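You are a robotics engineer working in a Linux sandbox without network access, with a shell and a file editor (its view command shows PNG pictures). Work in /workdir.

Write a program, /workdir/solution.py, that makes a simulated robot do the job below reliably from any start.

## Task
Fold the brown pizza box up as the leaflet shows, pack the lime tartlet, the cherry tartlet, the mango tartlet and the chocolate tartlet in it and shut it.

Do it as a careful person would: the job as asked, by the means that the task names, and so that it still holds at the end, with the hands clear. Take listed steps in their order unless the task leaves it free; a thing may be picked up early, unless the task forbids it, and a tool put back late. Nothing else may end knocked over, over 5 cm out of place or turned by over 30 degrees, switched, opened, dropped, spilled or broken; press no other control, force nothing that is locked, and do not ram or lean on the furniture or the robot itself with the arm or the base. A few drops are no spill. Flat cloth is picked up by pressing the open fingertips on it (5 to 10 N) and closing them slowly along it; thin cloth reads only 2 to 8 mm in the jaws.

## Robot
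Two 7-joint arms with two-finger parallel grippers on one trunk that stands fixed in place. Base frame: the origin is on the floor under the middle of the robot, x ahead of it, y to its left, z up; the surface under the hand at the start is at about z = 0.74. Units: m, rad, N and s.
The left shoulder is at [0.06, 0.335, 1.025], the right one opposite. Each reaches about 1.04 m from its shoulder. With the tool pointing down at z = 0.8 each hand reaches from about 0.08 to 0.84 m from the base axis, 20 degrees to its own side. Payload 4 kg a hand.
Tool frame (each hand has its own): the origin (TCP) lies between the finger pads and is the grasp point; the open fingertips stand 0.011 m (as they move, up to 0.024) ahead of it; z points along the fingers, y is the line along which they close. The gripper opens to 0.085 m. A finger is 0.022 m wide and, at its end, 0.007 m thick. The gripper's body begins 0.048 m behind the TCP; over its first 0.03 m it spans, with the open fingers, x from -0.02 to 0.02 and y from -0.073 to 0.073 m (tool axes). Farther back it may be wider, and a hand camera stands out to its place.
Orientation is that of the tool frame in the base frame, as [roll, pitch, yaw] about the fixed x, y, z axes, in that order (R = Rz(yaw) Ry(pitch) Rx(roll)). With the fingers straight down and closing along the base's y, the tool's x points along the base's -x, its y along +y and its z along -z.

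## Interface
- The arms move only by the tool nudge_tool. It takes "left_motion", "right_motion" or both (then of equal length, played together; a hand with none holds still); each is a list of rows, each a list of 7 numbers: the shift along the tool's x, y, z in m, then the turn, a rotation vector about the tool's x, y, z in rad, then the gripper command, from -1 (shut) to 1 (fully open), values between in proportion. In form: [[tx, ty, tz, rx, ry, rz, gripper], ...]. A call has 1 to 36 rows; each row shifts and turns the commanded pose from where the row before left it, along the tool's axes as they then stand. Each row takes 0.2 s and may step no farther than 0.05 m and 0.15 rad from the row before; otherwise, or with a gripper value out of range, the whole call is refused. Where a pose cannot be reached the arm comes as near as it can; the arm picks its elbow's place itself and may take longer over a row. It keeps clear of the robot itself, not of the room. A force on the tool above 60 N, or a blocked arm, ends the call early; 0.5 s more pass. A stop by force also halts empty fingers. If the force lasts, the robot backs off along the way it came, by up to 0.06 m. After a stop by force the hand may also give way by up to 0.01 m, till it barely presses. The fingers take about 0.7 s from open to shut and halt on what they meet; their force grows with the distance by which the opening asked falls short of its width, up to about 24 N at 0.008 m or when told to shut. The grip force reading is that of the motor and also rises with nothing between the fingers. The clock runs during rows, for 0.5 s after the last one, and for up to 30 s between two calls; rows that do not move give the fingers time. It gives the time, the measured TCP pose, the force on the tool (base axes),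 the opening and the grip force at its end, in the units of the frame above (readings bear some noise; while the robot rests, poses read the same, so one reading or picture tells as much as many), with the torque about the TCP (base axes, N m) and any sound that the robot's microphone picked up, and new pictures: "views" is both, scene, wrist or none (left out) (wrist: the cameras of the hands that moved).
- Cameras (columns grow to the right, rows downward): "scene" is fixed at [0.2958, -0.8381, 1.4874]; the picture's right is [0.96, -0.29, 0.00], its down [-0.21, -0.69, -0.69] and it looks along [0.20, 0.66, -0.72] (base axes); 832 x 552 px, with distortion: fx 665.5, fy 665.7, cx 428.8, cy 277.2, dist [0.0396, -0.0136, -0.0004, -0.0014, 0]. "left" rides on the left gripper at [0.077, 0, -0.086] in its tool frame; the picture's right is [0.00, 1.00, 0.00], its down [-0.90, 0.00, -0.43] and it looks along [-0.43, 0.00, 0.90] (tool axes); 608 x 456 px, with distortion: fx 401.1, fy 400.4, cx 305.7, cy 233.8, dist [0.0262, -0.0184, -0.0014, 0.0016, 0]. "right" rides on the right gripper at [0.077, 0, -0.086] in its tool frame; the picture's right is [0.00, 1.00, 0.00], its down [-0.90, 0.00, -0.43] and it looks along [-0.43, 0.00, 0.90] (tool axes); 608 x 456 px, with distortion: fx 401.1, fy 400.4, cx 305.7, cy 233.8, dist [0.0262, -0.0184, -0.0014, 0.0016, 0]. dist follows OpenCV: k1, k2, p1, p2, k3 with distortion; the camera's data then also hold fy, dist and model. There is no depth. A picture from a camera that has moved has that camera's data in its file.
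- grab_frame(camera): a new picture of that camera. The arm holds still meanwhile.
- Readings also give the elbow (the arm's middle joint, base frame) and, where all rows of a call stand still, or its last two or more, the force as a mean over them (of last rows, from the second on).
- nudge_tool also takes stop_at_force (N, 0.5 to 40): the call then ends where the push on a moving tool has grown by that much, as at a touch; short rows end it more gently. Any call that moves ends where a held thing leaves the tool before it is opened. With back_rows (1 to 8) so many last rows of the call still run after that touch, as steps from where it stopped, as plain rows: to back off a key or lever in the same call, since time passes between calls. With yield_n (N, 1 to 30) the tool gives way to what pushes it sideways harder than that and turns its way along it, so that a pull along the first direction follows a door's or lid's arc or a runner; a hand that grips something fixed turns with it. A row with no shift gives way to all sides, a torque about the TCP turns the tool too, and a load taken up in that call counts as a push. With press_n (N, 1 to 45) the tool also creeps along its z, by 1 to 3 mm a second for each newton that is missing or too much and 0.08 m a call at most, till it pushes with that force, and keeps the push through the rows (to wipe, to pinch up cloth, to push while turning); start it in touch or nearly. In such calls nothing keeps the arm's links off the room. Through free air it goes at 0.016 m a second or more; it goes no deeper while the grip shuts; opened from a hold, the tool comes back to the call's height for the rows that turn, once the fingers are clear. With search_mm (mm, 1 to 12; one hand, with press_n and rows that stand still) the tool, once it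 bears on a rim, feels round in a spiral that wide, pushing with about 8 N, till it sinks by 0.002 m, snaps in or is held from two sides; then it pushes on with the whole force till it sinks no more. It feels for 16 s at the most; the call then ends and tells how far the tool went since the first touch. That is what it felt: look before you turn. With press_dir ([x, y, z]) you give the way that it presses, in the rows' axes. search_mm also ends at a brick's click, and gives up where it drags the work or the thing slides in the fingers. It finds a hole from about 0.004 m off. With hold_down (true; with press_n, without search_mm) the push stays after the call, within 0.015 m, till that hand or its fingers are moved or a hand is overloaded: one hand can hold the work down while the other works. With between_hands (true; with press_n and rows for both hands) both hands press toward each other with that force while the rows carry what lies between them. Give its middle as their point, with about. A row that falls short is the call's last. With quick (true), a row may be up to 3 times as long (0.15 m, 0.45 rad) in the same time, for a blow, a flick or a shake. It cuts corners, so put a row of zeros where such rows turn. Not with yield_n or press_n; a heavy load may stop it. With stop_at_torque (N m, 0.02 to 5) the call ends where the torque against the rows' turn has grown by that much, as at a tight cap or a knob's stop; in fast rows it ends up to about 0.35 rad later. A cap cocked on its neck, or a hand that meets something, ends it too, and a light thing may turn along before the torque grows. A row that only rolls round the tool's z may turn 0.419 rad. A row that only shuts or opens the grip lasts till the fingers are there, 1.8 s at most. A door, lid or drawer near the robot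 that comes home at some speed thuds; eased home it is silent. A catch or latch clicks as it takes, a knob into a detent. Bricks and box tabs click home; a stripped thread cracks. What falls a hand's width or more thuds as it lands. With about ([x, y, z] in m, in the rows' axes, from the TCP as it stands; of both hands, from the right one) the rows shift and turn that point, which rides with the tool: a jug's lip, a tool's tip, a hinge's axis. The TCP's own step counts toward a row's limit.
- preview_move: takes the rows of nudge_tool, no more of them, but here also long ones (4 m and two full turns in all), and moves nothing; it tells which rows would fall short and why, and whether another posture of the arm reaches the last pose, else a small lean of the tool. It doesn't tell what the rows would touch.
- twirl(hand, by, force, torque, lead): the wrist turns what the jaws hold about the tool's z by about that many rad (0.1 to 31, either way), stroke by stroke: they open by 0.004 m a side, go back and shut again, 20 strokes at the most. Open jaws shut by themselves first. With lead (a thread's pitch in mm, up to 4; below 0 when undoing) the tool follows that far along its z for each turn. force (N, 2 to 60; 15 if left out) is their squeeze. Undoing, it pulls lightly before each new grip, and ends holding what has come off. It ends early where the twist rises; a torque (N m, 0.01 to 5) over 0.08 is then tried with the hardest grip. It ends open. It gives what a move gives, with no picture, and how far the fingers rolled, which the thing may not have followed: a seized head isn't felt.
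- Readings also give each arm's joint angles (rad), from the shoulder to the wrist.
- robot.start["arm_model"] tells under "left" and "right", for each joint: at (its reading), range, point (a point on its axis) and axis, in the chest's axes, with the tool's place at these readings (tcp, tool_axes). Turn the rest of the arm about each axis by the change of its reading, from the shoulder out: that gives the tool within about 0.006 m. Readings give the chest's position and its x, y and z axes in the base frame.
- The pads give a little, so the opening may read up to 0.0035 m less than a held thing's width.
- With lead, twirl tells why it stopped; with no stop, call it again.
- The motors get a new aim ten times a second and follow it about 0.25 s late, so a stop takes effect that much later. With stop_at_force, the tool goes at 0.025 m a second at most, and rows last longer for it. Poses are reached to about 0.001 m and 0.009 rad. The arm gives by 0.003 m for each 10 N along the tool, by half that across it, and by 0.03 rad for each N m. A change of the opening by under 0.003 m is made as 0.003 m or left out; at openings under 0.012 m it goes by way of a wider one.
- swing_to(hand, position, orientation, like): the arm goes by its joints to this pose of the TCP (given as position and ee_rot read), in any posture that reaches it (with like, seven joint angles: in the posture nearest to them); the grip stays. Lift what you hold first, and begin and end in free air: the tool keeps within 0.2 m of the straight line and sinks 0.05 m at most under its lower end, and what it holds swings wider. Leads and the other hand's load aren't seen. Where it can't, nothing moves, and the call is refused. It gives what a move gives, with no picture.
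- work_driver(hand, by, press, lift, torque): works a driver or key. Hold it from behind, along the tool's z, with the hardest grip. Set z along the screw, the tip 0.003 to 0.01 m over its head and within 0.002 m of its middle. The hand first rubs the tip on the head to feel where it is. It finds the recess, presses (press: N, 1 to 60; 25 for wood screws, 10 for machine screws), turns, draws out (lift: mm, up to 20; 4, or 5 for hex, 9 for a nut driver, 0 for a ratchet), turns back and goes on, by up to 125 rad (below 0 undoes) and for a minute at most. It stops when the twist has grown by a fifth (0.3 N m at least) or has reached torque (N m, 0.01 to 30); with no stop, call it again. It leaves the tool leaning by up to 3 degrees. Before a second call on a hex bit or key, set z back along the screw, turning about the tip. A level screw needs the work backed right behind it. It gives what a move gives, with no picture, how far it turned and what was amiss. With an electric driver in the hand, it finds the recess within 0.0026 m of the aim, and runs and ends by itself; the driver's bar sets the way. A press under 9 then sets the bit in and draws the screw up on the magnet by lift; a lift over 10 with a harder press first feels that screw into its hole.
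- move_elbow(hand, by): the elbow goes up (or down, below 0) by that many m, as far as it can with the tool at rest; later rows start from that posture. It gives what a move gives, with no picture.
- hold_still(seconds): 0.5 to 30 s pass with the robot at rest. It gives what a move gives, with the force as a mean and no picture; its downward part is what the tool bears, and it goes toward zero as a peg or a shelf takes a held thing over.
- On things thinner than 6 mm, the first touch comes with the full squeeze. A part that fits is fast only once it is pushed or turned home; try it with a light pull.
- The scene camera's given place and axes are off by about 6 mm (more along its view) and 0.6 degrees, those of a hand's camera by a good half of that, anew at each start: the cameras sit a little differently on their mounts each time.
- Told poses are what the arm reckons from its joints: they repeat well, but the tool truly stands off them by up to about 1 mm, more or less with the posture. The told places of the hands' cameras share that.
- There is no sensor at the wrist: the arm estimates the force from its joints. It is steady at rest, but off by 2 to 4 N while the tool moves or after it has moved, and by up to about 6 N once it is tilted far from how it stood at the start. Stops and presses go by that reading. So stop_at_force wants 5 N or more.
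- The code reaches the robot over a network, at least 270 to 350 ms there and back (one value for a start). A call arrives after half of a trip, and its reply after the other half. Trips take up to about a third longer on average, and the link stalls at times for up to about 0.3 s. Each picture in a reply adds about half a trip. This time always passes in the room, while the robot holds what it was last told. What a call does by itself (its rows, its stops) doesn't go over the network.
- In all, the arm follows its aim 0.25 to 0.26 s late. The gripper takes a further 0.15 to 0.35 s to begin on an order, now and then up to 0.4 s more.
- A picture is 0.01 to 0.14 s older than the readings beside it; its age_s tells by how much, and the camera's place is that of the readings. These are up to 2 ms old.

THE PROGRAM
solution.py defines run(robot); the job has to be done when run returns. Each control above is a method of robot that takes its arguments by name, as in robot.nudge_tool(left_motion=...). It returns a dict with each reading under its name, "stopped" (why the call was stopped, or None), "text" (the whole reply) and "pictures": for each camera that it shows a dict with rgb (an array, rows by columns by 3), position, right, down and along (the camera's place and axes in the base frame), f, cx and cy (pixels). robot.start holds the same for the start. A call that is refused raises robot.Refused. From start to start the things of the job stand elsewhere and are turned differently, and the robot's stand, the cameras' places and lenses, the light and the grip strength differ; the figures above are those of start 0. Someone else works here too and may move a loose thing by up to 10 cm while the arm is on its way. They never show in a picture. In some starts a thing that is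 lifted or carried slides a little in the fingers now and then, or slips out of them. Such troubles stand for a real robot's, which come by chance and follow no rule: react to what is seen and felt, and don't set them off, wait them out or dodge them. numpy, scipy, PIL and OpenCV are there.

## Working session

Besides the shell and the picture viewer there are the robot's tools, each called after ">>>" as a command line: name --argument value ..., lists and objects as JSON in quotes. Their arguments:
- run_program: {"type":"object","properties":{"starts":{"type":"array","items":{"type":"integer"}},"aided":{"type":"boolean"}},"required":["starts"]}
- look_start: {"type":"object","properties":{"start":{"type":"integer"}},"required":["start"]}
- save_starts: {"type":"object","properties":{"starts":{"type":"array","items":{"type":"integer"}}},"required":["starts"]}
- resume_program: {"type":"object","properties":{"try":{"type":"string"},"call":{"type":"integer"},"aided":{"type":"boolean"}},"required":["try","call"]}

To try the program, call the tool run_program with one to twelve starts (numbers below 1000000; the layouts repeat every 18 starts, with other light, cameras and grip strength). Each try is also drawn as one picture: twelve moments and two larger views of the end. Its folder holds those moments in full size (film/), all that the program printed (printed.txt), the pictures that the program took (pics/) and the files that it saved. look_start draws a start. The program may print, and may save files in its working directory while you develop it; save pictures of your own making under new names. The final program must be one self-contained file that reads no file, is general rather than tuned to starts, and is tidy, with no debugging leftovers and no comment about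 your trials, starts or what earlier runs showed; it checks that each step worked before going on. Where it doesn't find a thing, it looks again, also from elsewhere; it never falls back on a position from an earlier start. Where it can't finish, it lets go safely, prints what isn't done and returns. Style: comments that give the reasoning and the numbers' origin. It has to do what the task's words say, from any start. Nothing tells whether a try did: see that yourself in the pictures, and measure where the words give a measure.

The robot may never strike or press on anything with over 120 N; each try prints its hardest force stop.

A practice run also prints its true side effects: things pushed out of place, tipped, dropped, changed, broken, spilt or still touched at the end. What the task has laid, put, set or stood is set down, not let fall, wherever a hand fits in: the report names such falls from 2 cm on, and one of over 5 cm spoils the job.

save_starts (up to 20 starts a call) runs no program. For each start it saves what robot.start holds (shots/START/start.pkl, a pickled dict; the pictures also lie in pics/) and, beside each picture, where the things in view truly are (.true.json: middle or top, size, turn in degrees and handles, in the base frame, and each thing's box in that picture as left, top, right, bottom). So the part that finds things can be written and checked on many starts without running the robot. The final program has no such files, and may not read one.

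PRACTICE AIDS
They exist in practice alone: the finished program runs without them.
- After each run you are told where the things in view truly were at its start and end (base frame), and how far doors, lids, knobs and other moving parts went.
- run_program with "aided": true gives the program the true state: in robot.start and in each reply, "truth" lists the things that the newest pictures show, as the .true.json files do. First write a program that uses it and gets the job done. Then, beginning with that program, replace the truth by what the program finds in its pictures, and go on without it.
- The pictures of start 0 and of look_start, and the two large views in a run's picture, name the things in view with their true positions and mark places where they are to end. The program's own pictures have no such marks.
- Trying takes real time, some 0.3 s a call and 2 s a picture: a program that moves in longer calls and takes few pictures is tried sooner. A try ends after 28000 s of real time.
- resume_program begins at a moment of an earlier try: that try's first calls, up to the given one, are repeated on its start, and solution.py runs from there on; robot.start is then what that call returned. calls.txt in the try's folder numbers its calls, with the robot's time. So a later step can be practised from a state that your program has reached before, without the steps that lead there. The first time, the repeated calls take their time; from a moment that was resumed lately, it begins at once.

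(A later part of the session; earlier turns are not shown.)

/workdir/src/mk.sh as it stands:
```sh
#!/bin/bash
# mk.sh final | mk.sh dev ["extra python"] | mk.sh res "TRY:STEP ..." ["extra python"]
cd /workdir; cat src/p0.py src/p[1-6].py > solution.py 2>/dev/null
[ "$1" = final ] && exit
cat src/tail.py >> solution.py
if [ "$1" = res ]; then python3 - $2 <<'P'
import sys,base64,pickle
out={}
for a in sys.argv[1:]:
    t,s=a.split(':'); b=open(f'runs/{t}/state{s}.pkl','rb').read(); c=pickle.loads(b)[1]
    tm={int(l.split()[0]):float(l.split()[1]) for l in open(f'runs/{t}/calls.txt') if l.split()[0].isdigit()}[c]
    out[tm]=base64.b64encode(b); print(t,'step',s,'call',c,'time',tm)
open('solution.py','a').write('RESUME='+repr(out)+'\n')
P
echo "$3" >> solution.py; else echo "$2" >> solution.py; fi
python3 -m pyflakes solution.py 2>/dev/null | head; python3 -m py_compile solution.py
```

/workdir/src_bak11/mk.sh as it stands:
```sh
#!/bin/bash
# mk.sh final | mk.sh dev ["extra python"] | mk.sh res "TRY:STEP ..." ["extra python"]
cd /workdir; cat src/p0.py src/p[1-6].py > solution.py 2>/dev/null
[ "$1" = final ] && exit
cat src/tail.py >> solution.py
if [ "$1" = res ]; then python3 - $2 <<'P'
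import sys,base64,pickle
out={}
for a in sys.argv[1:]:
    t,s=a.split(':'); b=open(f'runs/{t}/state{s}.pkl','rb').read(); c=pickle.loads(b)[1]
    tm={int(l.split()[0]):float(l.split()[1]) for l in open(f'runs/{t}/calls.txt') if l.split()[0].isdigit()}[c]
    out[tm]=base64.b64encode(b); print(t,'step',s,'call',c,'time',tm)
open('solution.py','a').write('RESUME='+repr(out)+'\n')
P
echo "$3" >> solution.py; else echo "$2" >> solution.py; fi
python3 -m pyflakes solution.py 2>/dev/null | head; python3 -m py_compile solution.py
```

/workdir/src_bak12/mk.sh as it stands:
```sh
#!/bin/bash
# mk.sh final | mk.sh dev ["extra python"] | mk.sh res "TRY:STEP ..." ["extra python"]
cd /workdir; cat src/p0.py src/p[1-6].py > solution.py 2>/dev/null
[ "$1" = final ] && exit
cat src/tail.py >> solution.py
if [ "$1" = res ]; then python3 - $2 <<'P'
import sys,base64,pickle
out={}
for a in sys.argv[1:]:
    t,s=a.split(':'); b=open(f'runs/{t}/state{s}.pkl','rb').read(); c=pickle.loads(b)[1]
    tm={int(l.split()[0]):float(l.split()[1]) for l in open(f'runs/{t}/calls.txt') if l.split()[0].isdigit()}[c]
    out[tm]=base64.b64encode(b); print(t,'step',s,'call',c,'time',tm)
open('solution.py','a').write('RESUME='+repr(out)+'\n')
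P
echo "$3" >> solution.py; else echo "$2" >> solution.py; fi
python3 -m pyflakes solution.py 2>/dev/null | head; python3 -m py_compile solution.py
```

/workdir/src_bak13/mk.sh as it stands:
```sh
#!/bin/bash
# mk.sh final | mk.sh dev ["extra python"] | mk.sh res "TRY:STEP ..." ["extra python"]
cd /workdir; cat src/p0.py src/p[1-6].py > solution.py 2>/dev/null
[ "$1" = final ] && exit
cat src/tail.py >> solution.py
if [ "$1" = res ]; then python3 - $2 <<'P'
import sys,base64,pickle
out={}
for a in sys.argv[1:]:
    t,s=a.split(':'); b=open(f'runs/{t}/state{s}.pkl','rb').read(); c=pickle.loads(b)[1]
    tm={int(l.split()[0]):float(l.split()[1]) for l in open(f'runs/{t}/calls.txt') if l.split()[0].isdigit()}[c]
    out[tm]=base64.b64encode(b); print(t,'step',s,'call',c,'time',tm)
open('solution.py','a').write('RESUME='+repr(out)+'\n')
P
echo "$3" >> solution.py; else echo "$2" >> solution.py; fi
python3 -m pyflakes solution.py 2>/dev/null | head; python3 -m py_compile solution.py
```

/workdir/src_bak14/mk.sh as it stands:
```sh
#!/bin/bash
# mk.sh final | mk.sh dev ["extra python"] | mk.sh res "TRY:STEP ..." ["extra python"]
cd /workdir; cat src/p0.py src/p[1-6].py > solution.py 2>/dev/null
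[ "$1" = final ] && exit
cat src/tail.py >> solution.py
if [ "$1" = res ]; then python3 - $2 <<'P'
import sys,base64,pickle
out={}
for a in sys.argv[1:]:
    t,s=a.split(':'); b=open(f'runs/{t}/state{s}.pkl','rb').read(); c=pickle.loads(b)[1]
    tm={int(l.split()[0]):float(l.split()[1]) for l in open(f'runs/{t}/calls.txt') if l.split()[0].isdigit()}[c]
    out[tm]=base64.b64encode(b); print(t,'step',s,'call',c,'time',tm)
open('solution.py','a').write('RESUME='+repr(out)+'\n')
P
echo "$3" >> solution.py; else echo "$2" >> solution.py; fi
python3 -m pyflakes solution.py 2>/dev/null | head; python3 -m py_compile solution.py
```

```bash
cd /workdir && cat src/p3.py src/p5.py
```

```text
# --------------------------------------------------------------------------- the box

# The box frame has its origin in the middle of the floor, y toward the lid and x away from the robot.
# All sizes were measured on the flat blank, in mm.
CARD = 2.5              # thickness
MID = 1.3               # height of the creases' axes


def mirrored(half):
    return half + [(-x, y) for x, y in reversed(half)]


# name: (parent, a point of the crease, direction from the crease to the free edge, outline on the flat blank)
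# The box can rock on the crease between the floor and the back wall, so both their angles count from the table.
PANELS = {
    'floor': (None, (0, 96.8), -Y, mirrored([(91.4, -96.6), (91.4, 96.8)])),
    'front': ('floor', (0, -96.6), -Y, mirrored([(93, -96.6), (93, -139.5)])),
    'top': ('front', (0, -139.5), -Y, mirrored([(89, -139.5), (89, -146.4)])),
    'inner': ('top', (0, -146.4), -Y, mirrored([(88.5, -146.4), (85.7, -188), (68, -188), (66, -191),
                                                (35, -191), (33, -188)])),
    'back': (None, (0, 96.8), Y, mirrored([(91.4, 96.8), (91.4, 139.8)])),
    'lid': ('back', (0, 139.8), Y, mirrored([(88, 139.8), (88, 322.7)])),
    'flap': ('lid', (0, 322.7), Y, mirrored([(82.5, 322.7), (71, 357.7)])),
}
SIDES = {-1: 'near', 1: 'far'}
for sign, word in SIDES.items():
    for name, parent, crease, out, outline in (
            ('side', 'floor', (91.4, 0), sign * X, [(91.4, -93.3), (134.7, -93.3), (134.7, 93.3), (91.4, 93.3)]),
            ('front ear', word + ' side', (0, -93.3), -Y,
             [(94.5, -93.3), (132.7, -93.3), (132.7, -131), (122.5, -150), (94.5, -150)]),
            ('back ear', word + ' side', (0, 93.3), Y,
             [(94.5, 93.3), (132.7, 93.3), (132.7, 123.5), (123.5, 143.3), (94.5, 143.3)]),
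            ('wing', 'lid', (87, 0), sign * X,
             [(87, 144), (100, 150), (114, 165), (122.5, 184), (122.5, 302.5), (87, 315.5)])):
        PANELS[word + ' ' + name] = (parent, (sign * crease[0], crease[1]), out, [(sign * x, y) for x, y in outline])


class Box:
    """Where the box lies (a Frame) and how far each crease is folded (degrees)."""

    def __init__(self, frame, folds=None):
        self.frame, self.folds = frame, dict(folds or dict.fromkeys(PANELS, 0.0))

    def values(self, names):
        return np.r_[self.frame.pose, [self.folds[name] for name in names]]

    def with_values(self, names, values):
        return Box(Frame(*values[:3], self.frame.hand), {**self.folds, **dict(zip(names, values[3:]))})

    def slope(self):
        """How far the lid has come over: 0 when it lies flat, 180 when it is shut."""
        return self.folds['back'] + self.folds['lid']

    def height(self):
        return np.concatenate(self.corners(), 1)[..., 2].max()

    def corners(self):
        """For each panel its corners in the room: [outer or inner face, corner, xyz]."""
        placed, corners = {None: (self.frame.axes, self.frame.origin)}, []
        for name, (parent, crease, out, outline) in PANELS.items():
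            (turn, shift), pivot = placed[parent], vec(*crease, MID)
            fold = turned(vec(out[1], -out[0], 0), self.folds[name])
            turn, shift = placed[name] = turn @ fold, shift + turn @ (pivot - fold @ pivot)
            corners.append(np.array([[(x, y, z) for x, y in outline] for z in (0, CARD)]) @ turn.T + shift)
        return corners


# --------------------------------------------------------------------------- pictures

# What one of a hand's own fingers hides of its picture (px) when shut and when open, with a margin for the
# camera's mounting. The other finger is its mirror image.
SHUT_FINGER = np.array([(-20, 456), (150, 340), (225, 340), (240, 282), (268, 266), (304, 266), (304, 456)])
OPEN_FINGER = np.array([(-20, 456), (-20, 410), (55, 350), (120, 285), (185, 285), (185, 380), (160, 456)])


class Picture:
    """A picture with its camera, sorted into card, table and the rest."""

    def __init__(self, data, mount, shut=True):
        self.data, self.mount = data, mount
        self.rgb = cv2.GaussianBlur(np.asarray(data['rgb'], np.float32), (0, 0), 0.7)
        self.position = in_mm(data['position'])
        self.axes = np.column_stack([data['right'], data['down'], data['along']])
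        finger = cv2.fillPoly(np.zeros(self.rgb.shape[:2], np.uint8), [SHUT_FINGER if shut else OPEN_FINGER], 1)
        self.clear = (finger | finger[:, ::-1]) == 0
        # Logs of colours' ratios don't depend on the light's strength. The table has as much red as blue, so
        # balancing those on it removes the colour cast. Card is then 0.3 to 0.6 warm and paper up to 0.15.
        warmth, green = self.tints(1)
        table = (green > 0.1) & (green - warmth / 2 > 0.05) & self.clear
        cast, level = (np.median(warmth[table]), np.median(green[table])) if table.any() else (0, 0.2)
        self.warmth, green = self.tints(np.exp(cast * vec(-0.5, 0, 0.5)))
        self.card = (self.warmth > 0.21) & (green < 0.16)
        self.table = (green > 0.45 * level) & ~self.card & self.clear      # glare halves its green at worst

    def tints(self, gains):
        """How warm (red against blue) and how green each pixel is; the offset calms the noise in the dark."""
        red, green, blue = np.moveaxis(np.log(self.rgb * gains + 12), 2, 0)
        # Where a bright picture clips the red, it is put as far above green as green is above blue, as in card.
        red = np.where(self.rgb[..., 0] > 247, np.maximum(red, 2 * green - blue), red)
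        return red - blue, green - (red + blue) / 2

    def project(self, points, mount=None):
        """Pixels of room points. `mount` is the camera's true shift (mm) and turn (mrad) in its told axes."""
        mount = self.mount if mount is None else mount
        seen = ((points - self.position) @ self.axes - mount[:3]) @ cv2.Rodrigues(mount[3:] / 1000)[0]
        # Far outside the view the lens's polynomial turns back on itself, hence the limits.
        x, y = np.moveaxis(np.clip(seen[..., :2] / np.maximum(seen[..., 2:], 10), -30, 30), -1, 0)
        k1, k2, p1, p2, _ = self.data['dist']
        square = np.minimum(x * x + y * y, 1.2)
        scale = 1 + k1 * square + k2 * square ** 2 + 2 * (p1 * np.clip(y, -1, 1) + p2 * np.clip(x, -1, 1))
        return np.stack([self.data['f'] * (x * scale + p2 * square) + self.data['cx'],
                         self.data['fy'] * (y * scale + p1 * square) + self.data['cy']], -1)

    def at(self, layer, pixels):
        """Values of a layer at a table of pixels; 0 outside the picture."""
        return cv2.remap(layer.astype(np.float32), pixels.astype(np.float32), None, cv2.INTER_LINEAR)

    def silhouette(self, corners):
        mask = np.zeros(self.card.shape, np.uint8)
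        pixels = np.rint(self.project(np.concatenate(corners, 1)) * 16).astype(np.int32)
        for panel in np.split(pixels, np.cumsum([panel.shape[1] for panel in corners])[:-1], 1):
            cv2.fillPoly(mask, [panel[0]], 1, shift=4)
            cv2.fillPoly(mask, [panel[1]], 1, shift=4)
        return mask


def overlap(pictures, box):
    """Pixels of card that the box's silhouette covers, less the other pixels that it covers."""
    corners, score = box.corners(), 0
    for picture in pictures:
        covered = (picture.silhouette(corners) > 0) & picture.clear
        score += 2 * np.count_nonzero(covered & picture.card) - np.count_nonzero(covered)
    return score


def climb(pictures, box):
    """Shifts and turns the box while the overlap grows."""
    pose, best, stride = box.frame.pose, overlap(pictures, box), 16
    while stride >= 2:
        before = best
        for change in np.vstack([np.eye(3), -np.eye(3)]) * vec(1, 1, 0.3) * stride:
            score = overlap(pictures, box.with_values([], pose + change))
            if score > best:
                pose, best = pose + change, score
        stride /= 2 if best == before else 1
    return box.with_values([], pose)


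def scan(pictures, box, name):
    """Tries all angles of a crease; the expected one stays unless another is clearly better."""
    highest = 54 if name == 'front' else 120        # the sides stop the front wall at 92, and it keeps 0.6 of that
    tries = [box.with_values([name], np.r_[box.frame.pose, angle]) for angle in range(0, highest + 1, 6)]
    best = max(tries, key=lambda other: overlap(pictures, other))
    return best if overlap(pictures, best) > overlap(pictures, box) + 150 else box


def best_fit(pictures, boxes, creases=()):
    """Coarse fit: of several guesses at the box, each one placed and bent to suit the pictures, the best."""
    boxes = [climb(pictures, box) for box in boxes]
    for name in creases:
        boxes = [scan(pictures, box, name) for box in boxes]
    return max(boxes, key=lambda box: overlap(pictures, box))


def rim(box):
    """Points every 7 mm along all panels' edges, [face, point, xyz], and each one's edge and panel."""
    points, along, panels = [], [], []
    for (name, (_, _, _, outline)), corners in zip(PANELS.items(), box.corners()):
        for first in range(len(outline)):
            start, edge = corners[:, first - 1], corners[:, first] - corners[:, first - 1]
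            count = int(np.linalg.norm(np.subtract(outline[first], outline[first - 1])) / 7)
            points.append(start[:, None] + edge[:, None] * (np.arange(count)[:, None] + 0.5) / max(count, 1))
            along += [edge[0] / np.linalg.norm(edge[0])] * count
            panels += [name] * count
    return np.concatenate(points, 1), np.array(along), np.array(panels)


def match_edges(picture, box, reach):
    """Looks for the card's edge across the box's silhouette, up to `reach` px to either side.

    Returns the rim points that should be seen, their faces and normals, and where along each normal
    the edge was found (nan for nowhere).
    """
    points, along, _ = rim(box)
    pixels = picture.project(points)
    normal = (picture.project(points[0] + along) - pixels[0]) @ [[0, 1], [-1, 0]]
    normal /= np.linalg.norm(normal, axis=1, keepdims=True) + 1e-9
    across = lambda middle, steps: middle[:, None] + normal[:, None] * steps[:, None]
    covered = picture.at(picture.silhouette(box.corners()), across(pixels.mean(0), vec(-6, -3.5, 3.5, 6))) > 0.5
    normal[covered[:, 2]] *= -1
    face = (np.sum((pixels[1] - pixels[0]) * normal, 1) > 0).astype(int)
    pixels = pixels[face, np.arange(len(face))]
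    steps = np.arange(-reach - 5, reach + 6.0)
    profile = across(pixels, steps)
    index = np.flatnonzero((covered[:, 0] == covered[:, 1]) & (covered[:, 2] == covered[:, 3])
                           & (covered[:, 1] != covered[:, 2]) & (picture.at(picture.clear, profile).min(1) > 0.99))
    found = np.full(len(index), np.nan)
    cards, colours = picture.at(picture.card, profile) > 0.5, picture.at(picture.rgb, profile)
    for row, (card, colour) in enumerate(zip(cards[index], colours[index])):
        ends = [i for i in np.flatnonzero(card[4:-5] & ~card[5:-4]) + 4
                if card[i - 3:i].all() and not card[i + 1:i + 5].any()]
        if ends:
            # The edge lies where the blend from the card's colour to the background's is half done.
            i = min(ends, key=lambda end: abs(steps[end]))
            blend = colour[i - 2:i + 5] @ vec(1, 0, -1)
            share = np.clip((blend[1:-1] - blend[-1]) / max(blend[0] - blend[-1], 1), 0, 1)
            found[row] = steps[i] - 1.5 + share.sum() + pixels[index[row]] @ normal[index[row]]
    return index, face[index], normal[index], found


def refine(pictures, box, names=(), calibrate=False):
    """Fine fit of the box's place and the named creases to the card's edges, by least squares.

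    With `calibrate` the cameras' mounts are fitted too. Returns the box and the share of its
    silhouette that was found within 2 px.
    """
    mounts = list({id(picture.mount): picture.mount for picture in pictures}.values()) if calibrate else []
    count = 3 + len(names)
    values = np.concatenate([box.values(names), *mounts])
    expected = np.r_[values[:count], np.zeros(6 * len(mounts))]
    # How far each value may well be off; the mounts' 3.5 mm and 6 mrad are the task's.
    spread = np.r_[20, 20, 5, np.full(len(names), 10), [3.5, 3.5, 3.5, 6, 6, 6] * len(mounts)]

    def misses(trial):
        points = rim(box.with_values(names, trial[:count]))[0]
        tried = {id(mount): part for mount, part in zip(mounts, trial[count:].reshape(-1, 6))}
        return np.concatenate([
            np.sum(picture.project(points[face, index], tried.get(id(picture.mount))) * normal, 1) - found
            for picture, (index, face, normal, found) in zip(pictures, matches)])

    for reach in (14, 8, 4, 4):
        matches = [match_edges(picture, box, reach) for picture in pictures]
        miss = misses(values)
        slopes = np.nan_to_num([(misses(values + change) - miss) / 0.05 for change in np.eye(len(values)) * 0.05])
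        # Edges that are far off for this round count less: they belong to something else.
        weights = np.nan_to_num(1 / (1 + (miss / (reach / 4)) ** 2))
        values = values - np.linalg.solve((slopes * weights) @ slopes.T + np.diag(spread ** -2.0),
                                          (slopes * weights) @ np.nan_to_num(miss) + (values - expected) / spread ** 2)
        box = box.with_values(names, values[:count])
        for mount, part in zip(mounts, values[count:].reshape(-1, 6)):
            mount[:] = part
    miss = misses(values)
    return box, np.count_nonzero(np.abs(miss) < 2) / max(len(miss), 40)


def search_blank(pictures):
    """Finds the flat blank anywhere on the table, with its lid to either side."""
    flat = [Box(Frame(x, y, yaw, hand)) for x in range(400, 800, 50) for y in range(-300, 301, 60)
            for yaw in range(-60, 61, 30) for hand in (1, -1)]
    flat.sort(key=lambda box: -overlap(pictures, box))
    starts = [box for hand in (1, -1) for box in [box for box in flat if box.frame.hand == hand][:2]]
    return best_fit(pictures, starts)


# --------------------------------------------------------------------------- paths of a finger on the card

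# The shut fingers act as one peg. Its tip reaches 11 mm to the camera's side and the opposite one
# (the narrow sides), and 7 mm, higher up 12.5 mm, to the flat sides. Card yields at about 0.22 N m a
# crease, bends back by 15 degrees without a trace, and keeps 0.6 of a fold that is held for 8 s.
CREASE_MOMENT = 220     # N mm
KEPT = 0.6


class Fold:
    """A flat panel that a narrow side of the peg folds up by its free edge."""

    def __init__(self, crease, out, length, camera, lift):
        self.crease, self.out, self.length = vec(*crease, MID), out, length
        self.camera, self.lift = camera, lift      # lift: the force (N) at the edge that folds the panel

    def radial(self, angle):
        return cosd(angle) * self.out + sind(angle) * Z

    def normal(self, angle):
        return -sind(angle) * self.out + cosd(angle) * Z

    def angle_at(self, rise):
        return np.degrees(np.arcsin(rise / self.length))

    def way(self, angle, push=None, rows=1, depth=0, lean=0, off=0):
        """The peg, leaning outward, against the panel at that angle, its tip `depth` past the edge."""
        along = -Z * cosd(lean) - self.out * sind(lean)
        edge = self.crease + self.length * self.radial(angle) - MID * self.normal(angle) + off * self.out
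        corner = edge + depth * (along if angle + lean < 90 else -self.radial(angle))
        return Way(corner - 11 * self.normal(90 - lean), along, self.camera, 0, push, rows)

    def angle_under(self, tip, lean):
        """The angle of the panel on which the leaning peg's corner rests."""
        arm = tip + 11 * self.normal(90 - lean) - self.crease
        return np.degrees(np.arctan2(arm[2], arm @ self.out) + MID / np.hypot(arm[2], arm @ self.out))


def holding(place, lean, push, camera=-X):
    """Waypoints above the card, and from there down onto it, for the hand that holds the box."""
    along = unit(-Z - lean)
    axes = tool_axes(along, camera)
    tip = vec(*place, CARD + 11 * abs(axes[2, 0]) + 5 * abs(axes[2, 1]))
    return [Way(vec(*place, 100), along, camera, 0), Way(tip + 8 * Z)], [Way(tip, rows=2), Way(push=push, rows=3)]


def in_nooks(across):
    """Two pegs that cage the flat blank; for each its place, its way out of that, and its push.

    One stands in the corner between a front ear and the inner wall, the other one in the notch between
    the opposite back ear and its wing. They press lightly on the table, so as not to ride over the card.
    """
    toward = unit(vec(-217 * across, 307, 0))
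    return ((vec(99.3 * across, -157, 0), vec(0.7 * across, -0.7, 0), 2 * toward - 5 * Z),
            (vec(-118 * across, 150.3, 0), vec(-1.4 * across, 0.6, 0), -2 * toward - 5 * Z))


def around_ear(across, end, angle):
    """The peg on an ear's outer face, low down and leaning away from it, so that it tips the side least.

    A side that tips in by 2 degrees sets the ear's corner on the floor, where it catches in a slot. So while the
    ear passes the slots, the peg slides toward the crease, and its friction holds the side out.
    """
    radial = cosd(angle) * end * Y - sind(angle) * across * X
    normal = -sind(angle) * end * Y - cosd(angle) * across * X
    radius = np.interp(angle, [-42, 0, 50, 110, 150], [36, 44, 40, 26, 34])
    peg = MID + np.abs(normal) @ vec(11, 9, 0)
    return Way(vec(93 * across, 93.3 * end, 9) + radius * radial - peg * normal, -Z - 0.12 * end * Y, -X, 0)


def over_front(angle, radius, ahead=11, wall=90, push=None, rows=2):
    """The peg on the inner wall, `angle` from upright, as that rolls over the front wall, which stands at `wall`.

    The peg's middle is `ahead` of the touch. The two creases of the wall's top share the turn unevenly; `top` is
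    the first one's measured part.
    """
    top = np.interp(angle, [0, 90, 130, 150, 165, 180], [0, 66, 88, 93, 85, 70])
    up = lambda tilt: vec(0, sind(tilt), cosd(tilt))
    touch = vec(0, -96.6, MID) + 42.9 * up(wall - 90) + 6.9 * up(top) + radius * up(angle) - MID * up(angle + 90)
    lean = np.interp(angle, [120, 160], [0, 0.1])
    push = CREASE_MOMENT / (radius + 3) * up(angle + 90) if push is None else vec(0, *push)
    return Way(touch + vec(0, ahead, -11 * lean), -Z - lean * Y, Y, 0, push, rows)


def at_foot(wall, turn, height, push=(0, 0), rows=2):
    """The peg against the foot of the inner wall (at y = `wall`), turned from a narrow side (0) to a flat one (90)."""
    tip = vec(0, wall + 11 * cosd(turn) + 12.5 * sind(turn), height)
    return Way(tip, -Z - 0.12 * Y, turned(Z, turn) @ Y, 0, vec(0, *push), rows)


def on_tray(angle, push=0, off=0, rows=1):
    """The peg, leaning by 35 degrees, on the middle of the front wall of a tray that stands `angle` off the table.

    That is 23 mm above the floor's crease, so a push square to the wall folds that crease with little friction.
    """
    out, up = vec(0, -cosd(angle), sind(angle)), vec(0, sind(angle), cosd(angle))
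    tip = vec(0, 96.8, MID) + (193.4 + MID + 7 * abs(cosd(angle + 35)) + off) * out + 23 * up
    return Way(tip, vec(0, sind(35), -cosd(35)), -X, 0, -push * out, rows)


def lid_axes(slope):
    """Along the lid, and out of its inner face, when it has come that far from lying flat."""
    return vec(0, cosd(slope), sind(slope)), vec(0, -sind(slope), cosd(slope))


def lid_point(back, lid, distance):
    """A point on the lid's middle line and mid thickness, that far from its crease."""
    return vec(0, 96.8, MID) + 43 * lid_axes(back)[0] + distance * lid_axes(back + lid)[0]


def on_lid(back, lid, distance, lean, force=None, drag=0.0, rows=1):
    """The peg, leaning away from the box, with its tip against the lid's outer face."""
    along, inward = lid_axes(back + lid)
    if force is None:
        force = CREASE_MOMENT / (distance + np.interp(back, [80, 90], [30, 0]))
    # As the lid comes over, the touch wanders from the peg's bulge to its tip's far corner.
    peg = np.interp(back + lid + lean - 90, [0, 35, 80, 100], [12.5, 7, 7, -7]) * vec(0, -cosd(lean), sind(lean))
    return Way(lid_point(back, lid, distance) - MID * inward - peg, vec(0, -sind(lean), -cosd(lean)), -X, 0,
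               force * (inward + drag * along), rows)


def at_front(y, z, lean, push=None, rows=1):
    """The peg, leaning out over the front wall, with its corner that faces the box at (y, z)."""
    side, up = lid_axes(lean)
    return Way(vec(0, y, z) - 11 * side, -up, Y, 0, push, rows)
```

```bash
cd /workdir && rm -rf src_bak15 && cp -r src src_bak15 && src/mk.sh final; python3 -m py_compile solution.py && awk 'length>120' solution.py | head; wc -l solution.py; grep -n -i -E "truth|pickle|open\(|trial|start [0-9]" solution.py; md5sum solution.py
```

```text
1631 solution.py
496:    def misses(trial):
497:        points = rim(box.with_values(names, trial[:count]))[0]
498:        tried = {id(mount): part for mount, part in zip(mounts, trial[count:].reshape(-1, 6))}
709565bb690dd9b0be2c3c9e206e43a0  solution.py
```

>>> run_program --starts '[268,269,270,271,272,273,274,275,276,277,278,279]'

```text
start 268: the program ran to its end; ended at 848 s after 230 calls; force stops 0; side effects: none; picture: runs/111_start268/film.png
truly, at the start (base frame, m): brown pizza box middle [0.542, -0.037, 0.741], turned -16.0 degrees; lime tartlet middle [0.396, 0.157, 0.755], turned -148.0 degrees; brown pizza box inside top [0.543, -0.035, 0.743], turned -16.0 degrees; cherry tartlet middle [0.442, -0.383, 0.755], turned 96.0 degrees; mango tartlet middle [0.639, 0.377, 0.755], turned -12.0 degrees; chocolate tartlet middle [0.523, -0.318, 0.755], turned -8.0 degrees; brown pizza box inner wall middle [0.496, -0.198, 0.741], turned to 0.0 degrees (shut 90.0, open 0.0); brown pizza box wall top middle [0.503, -0.175, 0.741], turned to 0.0 degrees (shut 90.0, open 0.0); brown pizza box right front ear middle [0.618, -0.184, 0.741], turned to 0.0 degrees (shut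 90.0, open 0.0); brown pizza box front wall middle [0.51, -0.151, 0.741], turned to -0.0 degrees (shut 90.0, open 0.0); brown pizza box left front ear middle [0.401, -0.122, 0.741], turned to 0.0 degrees (shut 90.0, open 0.0); brown pizza box left back ear middle [0.466, 0.107, 0.741], turned to 0.0 degrees (shut 90.0, open 0.0); brown pizza box left lid wing middle [0.507, 0.217, 0.741], turned to 0.0 degrees (shut 90.0, open 0.0); brown pizza box right side middle [0.651, -0.068, 0.741], turned to 0.0 degrees (shut 90.0, open 0.0); brown pizza box left side middle [0.434, -0.006, 0.741], turned to 0.0 degrees (shut 90.0, open 0.0); brown pizza box back wall middle [0.575, 0.077, 0.741], turned to -0.0 degrees (shut 90.0, open 0.0)
truly, at the end (base frame, m): brown pizza box middle [0.542, -0.072, 0.741], turned -1.0 degrees; brown pizza box inside top [0.542, -0.071, 0.743], turned -1.0 degrees; brown pizza box wall top middle [0.54, -0.166, 0.784], turned to 90.7 degrees (shut 90.0, open 0.0); brown pizza box front wall middle [0.54, -0.169, 0.763], turned to 89.3 degrees (shut 90.0, open 0.0); brown pizza box inner wall middle [0.54, -0.162, 0.763], turned to 88.3 degrees (shut 90.0, open 0.0); brown pizza box lid flap middle [0.541, -0.157, 0.764], turned to 85.7 degrees (shut 90.0, open 0.0); brown pizza box lid middle [0.542, -0.065, 0.783], turned to 93.8 degrees (shut 90.0, open 0.0); brown pizza box left lid wing middle [0.456, -0.066, 0.766], turned to 93.8 degrees (shut 90.0, open 0.0); brown pizza box right lid wing middle [0.628, -0.069, 0.766], turned to 94.6 degrees (shut 90.0, open 0.0); brown pizza box left side middle [0.45, -0.071, 0.763], turned to 89.6 degrees (shut 90.0, open 0.0); brown pizza box right side middle [0.634, -0.074, 0.763], turned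 to 89.5 degrees (shut 90.0, open 0.0); brown pizza box back wall middle [0.543, 0.025, 0.763], turned to 87.1 degrees (shut 90.0, open 0.0); brown pizza box left back ear middle [0.476, 0.022, 0.763], turned to 89.3 degrees (shut 90.0, open 0.0); box leaflet middle [0.871, -0.027, 0.873], turned -81.0 degrees
truly, parts that move: brown pizza box inner wall turns from 90 (shut) to 0 (open) degrees: 0 at the start, 0 to 106.3 on the way, 88.3 at the end; brown pizza box wall top turns from 90 (shut) to 0 (open) degrees: 0 at the start, 0 to 97.3 on the way, 90.7 at the end; brown pizza box right front ear turns from 90 (shut) to 0 (open) degrees: 0 at the start, -27.9 to 144.5 on the way, 89.5 at the end; brown pizza box front wall turns from 90 (shut) to 0 (open) degrees: -0 at the start, -0.1 to 91.8 on the way, 89.3 at the end; brown pizza box left front ear turns from 90 (shut) to 0 (open) degrees: 0 at the start, -27.9 to 146.3 on the way, 89.5 at the end; brown pizza box left back ear turns from 90 (shut) to 0 (open) degrees: 0 at the start, -27.9 to 149.7 on the way, 89.3 at the end; brown pizza box left lid wing turns from 90 (shut) to 0 (open) degrees: 0 at the start, 0 to 157.2 on the way, 93.8 at the end; brown pizza box right side turns from 90 (shut) to 0 (open) degrees: 0 at the start, 0 to 146.4 on the way, 89.5 at the end
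Done: the box is folded, packed and shut.

start 269: the program ran to its end; ended at 839 s after 223 calls; force stops 0; side effects: none; picture: runs/111_start269/film.png
truly, at the start (base frame, m): brown pizza box middle [0.561, 0.004, 0.741], turned -19.0 degrees; lime tartlet middle [0.497, 0.279, 0.755], turned -158.0 degrees; brown pizza box inside top [0.562, 0.006, 0.743], turned -19.0 degrees; cherry tartlet middle [0.49, -0.468, 0.755], turned 135.0 degrees; mango tartlet middle [0.482, 0.414, 0.755], turned 42.0 degrees; chocolate tartlet middle [0.575, -0.367, 0.755], turned -87.0 degrees; brown pizza box left lid wing middle [0.538, 0.259, 0.741], turned to 0.0 degrees (shut 90.0, open 0.0); brown pizza box left back ear middle [0.492, 0.151, 0.741], turned to 0.0 degrees (shut 90.0, open 0.0); brown pizza box inner wall middle [0.507, -0.155, 0.741], turned to 0.0 degrees (shut 90.0, open 0.0); brown pizza box wall top middle [0.515, -0.132, 0.741], turned to 0.0 degrees (shut 90.0, open 0.0); brown pizza box lid middle [0.635, 0.223, 0.741], turned to 0.0 degrees (shut 90.0, open 0.0); brown pizza box front wall middle [0.523, -0.108, 0.741], turned to -0.0 degrees (shut 90.0, open 0.0); brown pizza box back wall middle [0.599, 0.116, 0.741], turned to -0.0 degrees (shut 90.0, open 0.0); brown pizza box right front ear middle [0.629, -0.146, 0.741], turned to 0.0 degrees (shut 90.0, open 0.0); brown pizza box left front ear middle [0.415, -0.074, 0.741], turned to 0.0 degrees (shut 90.0, open 0.0); brown pizza box lid flap middle [0.67, 0.326, 0.741], turned to 0.0 degrees (shut 90.0, open 0.0)
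truly, at the end (base frame, m): brown pizza box middle [0.574, -0.063, 0.741], turned 2.0 degrees; brown pizza box inside top [0.574, -0.061, 0.743], turned 2.0 degrees; brown pizza box wall top middle [0.576, -0.157, 0.785], turned to 90.4 degrees (shut 90.0, open 0.0); brown pizza box front wall middle [0.577, -0.16, 0.763], turned to 89.3 degrees (shut 90.0, open 0.0); brown pizza box inner wall middle [0.576, -0.153, 0.763], turned to 88.6 degrees (shut 90.0, open 0.0); brown pizza box lid flap middle [0.576, -0.148, 0.764], turned to 85.6 degrees (shut 90.0, open 0.0); brown pizza box lid middle [0.573, -0.056, 0.783], turned to 93.9 degrees (shut 90.0, open 0.0); brown pizza box left lid wing middle [0.488, -0.061, 0.766], turned to 94.5 degrees (shut 90.0, open 0.0); brown pizza box right lid wing middle [0.659, -0.056, 0.766], turned to 94.4 degrees (shut 90.0, open 0.0); brown pizza box left side middle [0.482, -0.066, 0.763], turned to 89.6 degrees (shut 90.0, open 0.0); brown pizza box right side middle [0.665, -0.06, 0.763], turned to 89.3 degrees (shut 90.0, open 0.0); brown pizza box back wall middle [0.571, 0.034, 0.763], turned to 87.2 degrees (shut 90.0, open 0.0); box leaflet middle [0.918, -0.161, 0.873], turned -91.0 degrees
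truly, parts that move: brown pizza box left lid wing turns from 90 (shut) to 0 (open) degrees: 0 at the start, 0 to 158.4 on the way, 94.5 at the end; brown pizza box left back ear turns from 90 (shut) to 0 (open) degrees: 0 at the start, -27.9 to 147 on the way, 89.3 at the end; brown pizza box inner wall turns from 90 (shut) to 0 (open) degrees: 0 at the start, 0 to 103.7 on the way, 88.6 at the end; brown pizza box wall top turns from 90 (shut) to 0 (open) degrees: 0 at the start, 0 to 97.7 on the way, 90.4 at the end; brown pizza box lid turns from 90 (shut) to 0 (open) degrees: 0 at the start, -1.1 to 93.9 on the way, 93.9 at the end; brown pizza box front wall turns from 90 (shut) to 0 (open) degrees: -0 at the start, -0.1 to 91.9 on the way, 89.3 at the end; brown pizza box back wall turns from 90 (shut) to 0 (open) degrees: -0 at the start, -0.1 to 90.7 on the way, 87.2 at the end; brown pizza box right front ear turns from 90 (shut) to 0 (open) degrees: 0 at the start, -36.1 to 145.9 on the way, 89.5 at the end
Done: the box is folded, packed and shut.

start 270: the program ran to its end; ended at 815 s after 218 calls; force stops 0; side effects: none; picture: runs/111_start270/film.png
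truly, at the start (base frame, m): brown pizza box middle [0.473, -0.071, 0.741], turned 163.0 degrees; lime tartlet middle [0.546, 0.23, 0.755], turned 13.0 degrees; brown pizza box inside top [0.473, -0.073, 0.743], turned 163.0 degrees; cherry tartlet middle [0.511, -0.523, 0.755], turned -168.0 degrees; mango tartlet middle [0.749, 0.186, 0.755], turned -150.0 degrees; chocolate tartlet middle [0.661, -0.372, 0.755], turned 172.0 degrees; brown pizza box right front ear middle [0.399, 0.076, 0.741], turned to 0.0 degrees (shut 90.0, open 0.0); brown pizza box front wall middle [0.507, 0.042, 0.741], turned to -0.0 degrees (shut 90.0, open 0.0); brown pizza box wall top middle [0.514, 0.066, 0.741], turned to 0.0 degrees (shut 90.0, open 0.0); brown pizza box lid middle [0.407, -0.293, 0.741], turned to 0.0 degrees (shut 90.0, open 0.0); brown pizza box inner wall middle [0.521, 0.089, 0.741], turned to 0.0 degrees (shut 90.0, open 0.0); brown pizza box lid flap middle [0.376, -0.397, 0.741], turned to 0.0 degrees (shut 90.0, open 0.0); brown pizza box left lid wing middle [0.505, -0.325, 0.741], turned to 0.0 degrees (shut 90.0, open 0.0); brown pizza box right side middle [0.365, -0.039, 0.741], turned to 0.0 degrees (shut 90.0, open 0.0); brown pizza box right lid wing middle [0.307, -0.266, 0.741], turned to 0.0 degrees (shut 90.0, open 0.0); brown pizza box back wall middle [0.439, -0.185, 0.741], turned to -0.0 degrees (shut 90.0, open 0.0)
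truly, at the end (base frame, m): brown pizza box middle [0.501, 0.072, 0.741], turned -180.0 degrees; brown pizza box inside top [0.501, 0.07, 0.743], turned -180.0 degrees; brown pizza box wall top middle [0.501, 0.165, 0.784], turned to 91.0 degrees (shut 90.0, open 0.0); brown pizza box front wall middle [0.501, 0.169, 0.763], turned to 89.3 degrees (shut 90.0, open 0.0); brown pizza box inner wall middle [0.501, 0.162, 0.763], turned to 88.1 degrees (shut 90.0, open 0.0); brown pizza box lid flap middle [0.501, 0.157, 0.764], turned to 85.7 degrees (shut 90.0, open 0.0); brown pizza box lid middle [0.501, 0.065, 0.783], turned to 93.9 degrees (shut 90.0, open 0.0); brown pizza box left lid wing middle [0.587, 0.068, 0.766], turned to 93.6 degrees (shut 90.0, open 0.0); brown pizza box right lid wing middle [0.416, 0.067, 0.766], turned to 94.3 degrees (shut 90.0, open 0.0); brown pizza box left side middle [0.593, 0.072, 0.763], turned to 89.7 degrees (shut 90.0, open 0.0); brown pizza box right side middle [0.41, 0.071, 0.763], turned to 89.5 degrees (shut 90.0, open 0.0); brown pizza box back wall middle [0.502, -0.026, 0.763], turned to 87.1 degrees (shut 90.0, open 0.0); box leaflet middle [0.872, -0.102, 0.873], turned -85.0 degrees
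truly, parts that move: brown pizza box right front ear turns from 90 (shut) to 0 (open) degrees: 0 at the start, -27.9 to 147 on the way, 89.5 at the end; brown pizza box front wall turns from 90 (shut) to 0 (open) degrees: -0 at the start, -0.1 to 91.9 on the way, 89.3 at the end; brown pizza box wall top turns from 90 (shut) to 0 (open) degrees: 0 at the start, 0 to 97.7 on the way, 91 at the end; brown pizza box lid turns from 90 (shut) to 0 (open) degrees: 0 at the start, -1.2 to 93.9 on the way, 93.9 at the end; brown pizza box inner wall turns from 90 (shut) to 0 (open) degrees: 0 at the start, 0 to 105.7 on the way, 88.1 at the end; brown pizza box lid flap turns from 90 (shut) to 0 (open) degrees: 0 at the start, 0 to 115.8 on the way, 85.7 at the end; brown pizza box left lid wing turns from 90 (shut) to 0 (open) degrees: 0 at the start, 0 to 157.2 on the way, 93.6 at the end; brown pizza box right side turns from 90 (shut) to 0 (open) degrees: 0 at the start, 0 to 146.5 on the way, 89.5 at the end
Done: the box is folded, packed and shut.

start 271: the program ran to its end; ended at 777 s after 203 calls; force stops 0; side effects: none; picture: runs/111_start271/film.png
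truly, at the start (base frame, m): brown pizza box middle [0.507, -0.097, 0.741], turned 6.0 degrees; lime tartlet middle [0.431, 0.328, 0.755], turned 153.0 degrees; brown pizza box inside top [0.507, -0.095, 0.743], turned 6.0 degrees; cherry tartlet middle [0.34, -0.35, 0.755], turned 63.0 degrees; mango tartlet middle [0.617, 0.35, 0.755], turned -73.0 degrees; chocolate tartlet middle [0.653, -0.421, 0.755], turned 80.0 degrees; brown pizza box lid middle [0.483, 0.133, 0.741], turned to 0.0 degrees (shut 90.0, open 0.0); brown pizza box right lid wing middle [0.586, 0.147, 0.741], turned to 0.0 degrees (shut 90.0, open 0.0); brown pizza box back wall middle [0.495, 0.021, 0.741], turned to -0.0 degrees (shut 90.0, open 0.0); brown pizza box lid flap middle [0.472, 0.241, 0.741], turned to 0.0 degrees (shut 90.0, open 0.0); brown pizza box right back ear middle [0.607, 0.032, 0.741], turned to 0.0 degrees (shut 90.0, open 0.0); brown pizza box left lid wing middle [0.38, 0.125, 0.741], turned to 0.0 degrees (shut 90.0, open 0.0); brown pizza box left back ear middle [0.383, 0.008, 0.741], turned to 0.0 degrees (shut 90.0, open 0.0); brown pizza box wall top middle [0.522, -0.239, 0.741], turned to 0.0 degrees (shut 90.0, open 0.0); brown pizza box front wall middle [0.52, -0.215, 0.741], turned to -0.0 degrees (shut 90.0, open 0.0); brown pizza box inner wall middle [0.525, -0.264, 0.741], turned to 0.0 degrees (shut 90.0, open 0.0)
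truly, at the end (base frame, m): brown pizza box middle [0.504, -0.093, 0.741], turned 2.0 degrees; brown pizza box inside top [0.504, -0.091, 0.743], turned 2.0 degrees; brown pizza box wall top middle [0.507, -0.186, 0.785], turned to 90.2 degrees (shut 90.0, open 0.0); brown pizza box front wall middle [0.507, -0.19, 0.763], turned to 89.3 degrees (shut 90.0, open 0.0); brown pizza box lid flap middle [0.506, -0.178, 0.765], turned to 86.0 degrees (shut 90.0, open 0.0); brown pizza box inner wall middle [0.506, -0.183, 0.763], turned to 88.9 degrees (shut 90.0, open 0.0); brown pizza box lid middle [0.503, -0.086, 0.783], turned to 93.5 degrees (shut 90.0, open 0.0); brown pizza box left lid wing middle [0.418, -0.091, 0.767], turned to 94.2 degrees (shut 90.0, open 0.0); brown pizza box right lid wing middle [0.589, -0.086, 0.767], turned to 94.5 degrees (shut 90.0, open 0.0); brown pizza box left side middle [0.412, -0.096, 0.763], turned to 89.7 degrees (shut 90.0, open 0.0); brown pizza box right side middle [0.595, -0.09, 0.763], turned to 89.2 degrees (shut 90.0, open 0.0); brown pizza box back wall middle [0.501, 0.005, 0.763], turned to 87.2 degrees (shut 90.0, open 0.0); box leaflet middle [0.819, -0.1, 0.873], turned -81.0 degrees
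truly, parts that move: brown pizza box lid turns from 90 (shut) to 0 (open) degrees: 0 at the start, -1.2 to 93.5 on the way, 93.5 at the end; brown pizza box right lid wing turns from 90 (shut) to 0 (open) degrees: 0 at the start, 0 to 158.4 on the way, 94.5 at the end; brown pizza box back wall turns from 90 (shut) to 0 (open) degrees: -0 at the start, -0.1 to 90.9 on the way, 87.2 at the end; brown pizza box lid flap turns from 90 (shut) to 0 (open) degrees: 0 at the start, 0 to 115.8 on the way, 86 at the end; brown pizza box right back ear turns from 90 (shut) to 0 (open) degrees: 0 at the start, -27.9 to 144 on the way, 89.3 at the end; brown pizza box left lid wing turns from 90 (shut) to 0 (open) degrees: 0 at the start, 0 to 157.7 on the way, 94.2 at the end; brown pizza box left back ear turns from 90 (shut) to 0 (open) degrees: 0 at the start, -27.9 to 149 on the way, 89.3 at the end; brown pizza box wall top turns from 90 (shut) to 0 (open) degrees: 0 at the start, 0 to 97.8 on the way, 90.2 at the end
Done: the box is folded, packed and shut.

start 272: the program ran to its end; ended at 770 s after 206 calls; force stops 0; side effects: none; picture: runs/111_start272/film.png
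truly, at the start (base frame, m): brown pizza box middle [0.502, -0.018, 0.741], turned 11.0 degrees; lime tartlet middle [0.543, 0.441, 0.755], turned -115.0 degrees; brown pizza box inside top [0.501, -0.017, 0.743], turned 11.0 degrees; cherry tartlet middle [0.395, -0.38, 0.755], turned -120.0 degrees; mango tartlet middle [0.636, 0.363, 0.755], turned 111.0 degrees; chocolate tartlet middle [0.67, -0.332, 0.755], turned 85.0 degrees; brown pizza box inner wall middle [0.533, -0.183, 0.741], turned to 0.0 degrees (shut 90.0, open 0.0); brown pizza box wall top middle [0.528, -0.159, 0.741], turned to 0.0 degrees (shut 90.0, open 0.0); brown pizza box front wall middle [0.524, -0.135, 0.741], turned to -0.0 degrees (shut 90.0, open 0.0); brown pizza box left front ear middle [0.413, -0.158, 0.741], turned to 0.0 degrees (shut 90.0, open 0.0); brown pizza box right front ear middle [0.635, -0.115, 0.741], turned to 0.0 degrees (shut 90.0, open 0.0); brown pizza box lid middle [0.458, 0.209, 0.741], turned to 0.0 degrees (shut 90.0, open 0.0); brown pizza box back wall middle [0.479, 0.098, 0.741], turned to -0.0 degrees (shut 90.0, open 0.0); brown pizza box left lid wing middle [0.356, 0.192, 0.741], turned to 0.0 degrees (shut 90.0, open 0.0); brown pizza box left back ear middle [0.369, 0.076, 0.741], turned to 0.0 degrees (shut 90.0, open 0.0); brown pizza box left side middle [0.39, -0.04, 0.741], turned to 0.0 degrees (shut 90.0, open 0.0)
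truly, at the end (base frame, m): brown pizza box middle [0.484, -0.072, 0.741], turned 0.0 degrees; brown pizza box inside top [0.484, -0.07, 0.743], turned 0.0 degrees; brown pizza box wall top middle [0.485, -0.165, 0.784], turned to 90.7 degrees (shut 90.0, open 0.0); brown pizza box front wall middle [0.485, -0.168, 0.763], turned to 89.3 degrees (shut 90.0, open 0.0); brown pizza box lid flap middle [0.485, -0.157, 0.765], turned to 85.9 degrees (shut 90.0, open 0.0); brown pizza box inner wall middle [0.485, -0.161, 0.763], turned to 88.4 degrees (shut 90.0, open 0.0); brown pizza box lid middle [0.484, -0.064, 0.783], turned to 93.6 degrees (shut 90.0, open 0.0); brown pizza box right lid wing middle [0.57, -0.067, 0.767], turned to 94.1 degrees (shut 90.0, open 0.0); brown pizza box left lid wing middle [0.399, -0.068, 0.767], turned to 94.4 degrees (shut 90.0, open 0.0); brown pizza box right side middle [0.576, -0.071, 0.763], turned to 89.6 degrees (shut 90.0, open 0.0); brown pizza box left side middle [0.393, -0.072, 0.763], turned to 89.3 degrees (shut 90.0, open 0.0); brown pizza box back wall middle [0.484, 0.026, 0.763], turned to 87.1 degrees (shut 90.0, open 0.0); box leaflet middle [0.808, 0.076, 0.873], turned -76.0 degrees
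truly, parts that move: brown pizza box inner wall turns from 90 (shut) to 0 (open) degrees: 0 at the start, 0 to 105.5 on the way, 88.4 at the end; brown pizza box wall top turns from 90 (shut) to 0 (open) degrees: 0 at the start, 0 to 97.8 on the way, 90.7 at the end; brown pizza box front wall turns from 90 (shut) to 0 (open) degrees: -0 at the start, -0 to 92 on the way, 89.3 at the end; brown pizza box left front ear turns from 90 (shut) to 0 (open) degrees: 0 at the start, -29.9 to 147.8 on the way, 89.5 at the end; brown pizza box right front ear turns from 90 (shut) to 0 (open) degrees: 0 at the start, -27.9 to 149.7 on the way, 89.5 at the end; brown pizza box lid turns from 90 (shut) to 0 (open) degrees: 0 at the start, -1 to 93.6 on the way, 93.6 at the end; brown pizza box back wall turns from 90 (shut) to 0 (open) degrees: -0 at the start, -0.1 to 90.6 on the way, 87.1 at the end; brown pizza box left lid wing turns from 90 (shut) to 0 (open) degrees: 0 at the start, 0 to 158.2 on the way, 94.4 at the end
Done: the box is folded, packed and shut.

start 273: the program ran to its end; ended at 807 s after 217 calls; force stops 0; side effects: none; picture: runs/111_start273/film.png
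truly, at the start (base frame, m): brown pizza box middle [0.575, -0.197, 0.741], turned -5.0 degrees; lime tartlet middle [0.761, 0.269, 0.755], turned -99.0 degrees; brown pizza box inside top [0.575, -0.195, 0.743], turned -5.0 degrees; cherry tartlet middle [0.64, -0.5, 0.755], turned -70.0 degrees; mango tartlet middle [0.596, 0.292, 0.755], turned 106.0 degrees; chocolate tartlet middle [0.786, -0.383, 0.755], turned -86.0 degrees; brown pizza box lid flap middle [0.607, 0.142, 0.741], turned to 0.0 degrees (shut 90.0, open 0.0); brown pizza box left lid wing middle [0.493, 0.046, 0.741], turned to 0.0 degrees (shut 90.0, open 0.0); brown pizza box lid middle [0.596, 0.034, 0.741], turned to 0.0 degrees (shut 90.0, open 0.0); brown pizza box left front ear middle [0.451, -0.306, 0.741], turned to -0.0 degrees (shut 90.0, open 0.0); brown pizza box left side middle [0.462, -0.186, 0.741], turned to 0.0 degrees (shut 90.0, open 0.0); brown pizza box front wall middle [0.563, -0.314, 0.741], turned to -0.0 degrees (shut 90.0, open 0.0); brown pizza box wall top middle [0.561, -0.339, 0.741], turned to 0.0 degrees (shut 90.0, open 0.0); brown pizza box inner wall middle [0.559, -0.363, 0.741], turned to 0.0 degrees (shut 90.0, open 0.0); brown pizza box right lid wing middle [0.7, 0.027, 0.741], turned to 0.0 degrees (shut 90.0, open 0.0); brown pizza box left back ear middle [0.473, -0.069, 0.741], turned to 0.0 degrees (shut 90.0, open 0.0)
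truly, at the end (base frame, m): brown pizza box middle [0.569, -0.106, 0.741], turned 0.0 degrees; brown pizza box inside top [0.569, -0.104, 0.743], turned 0.0 degrees; brown pizza box wall top middle [0.569, -0.199, 0.785], turned to 90.0 degrees (shut 90.0, open 0.0); brown pizza box front wall middle [0.569, -0.203, 0.763], turned to 89.3 degrees (shut 90.0, open 0.0); brown pizza box lid flap middle [0.569, -0.191, 0.764], turned to 85.6 degrees (shut 90.0, open 0.0); brown pizza box lid middle [0.569, -0.099, 0.783], turned to 93.9 degrees (shut 90.0, open 0.0); brown pizza box left lid wing middle [0.483, -0.101, 0.766], turned to 93.9 degrees (shut 90.0, open 0.0); brown pizza box right lid wing middle [0.655, -0.101, 0.766], turned to 95.0 degrees (shut 90.0, open 0.0); brown pizza box left side middle [0.478, -0.105, 0.763], turned to 89.7 degrees (shut 90.0, open 0.0); brown pizza box right side middle [0.661, -0.106, 0.763], turned to 89.7 degrees (shut 90.0, open 0.0); brown pizza box back wall middle [0.57, -0.008, 0.763], turned to 87.2 degrees (shut 90.0, open 0.0); box leaflet middle [0.829, -0.07, 0.873], turned -98.0 degrees
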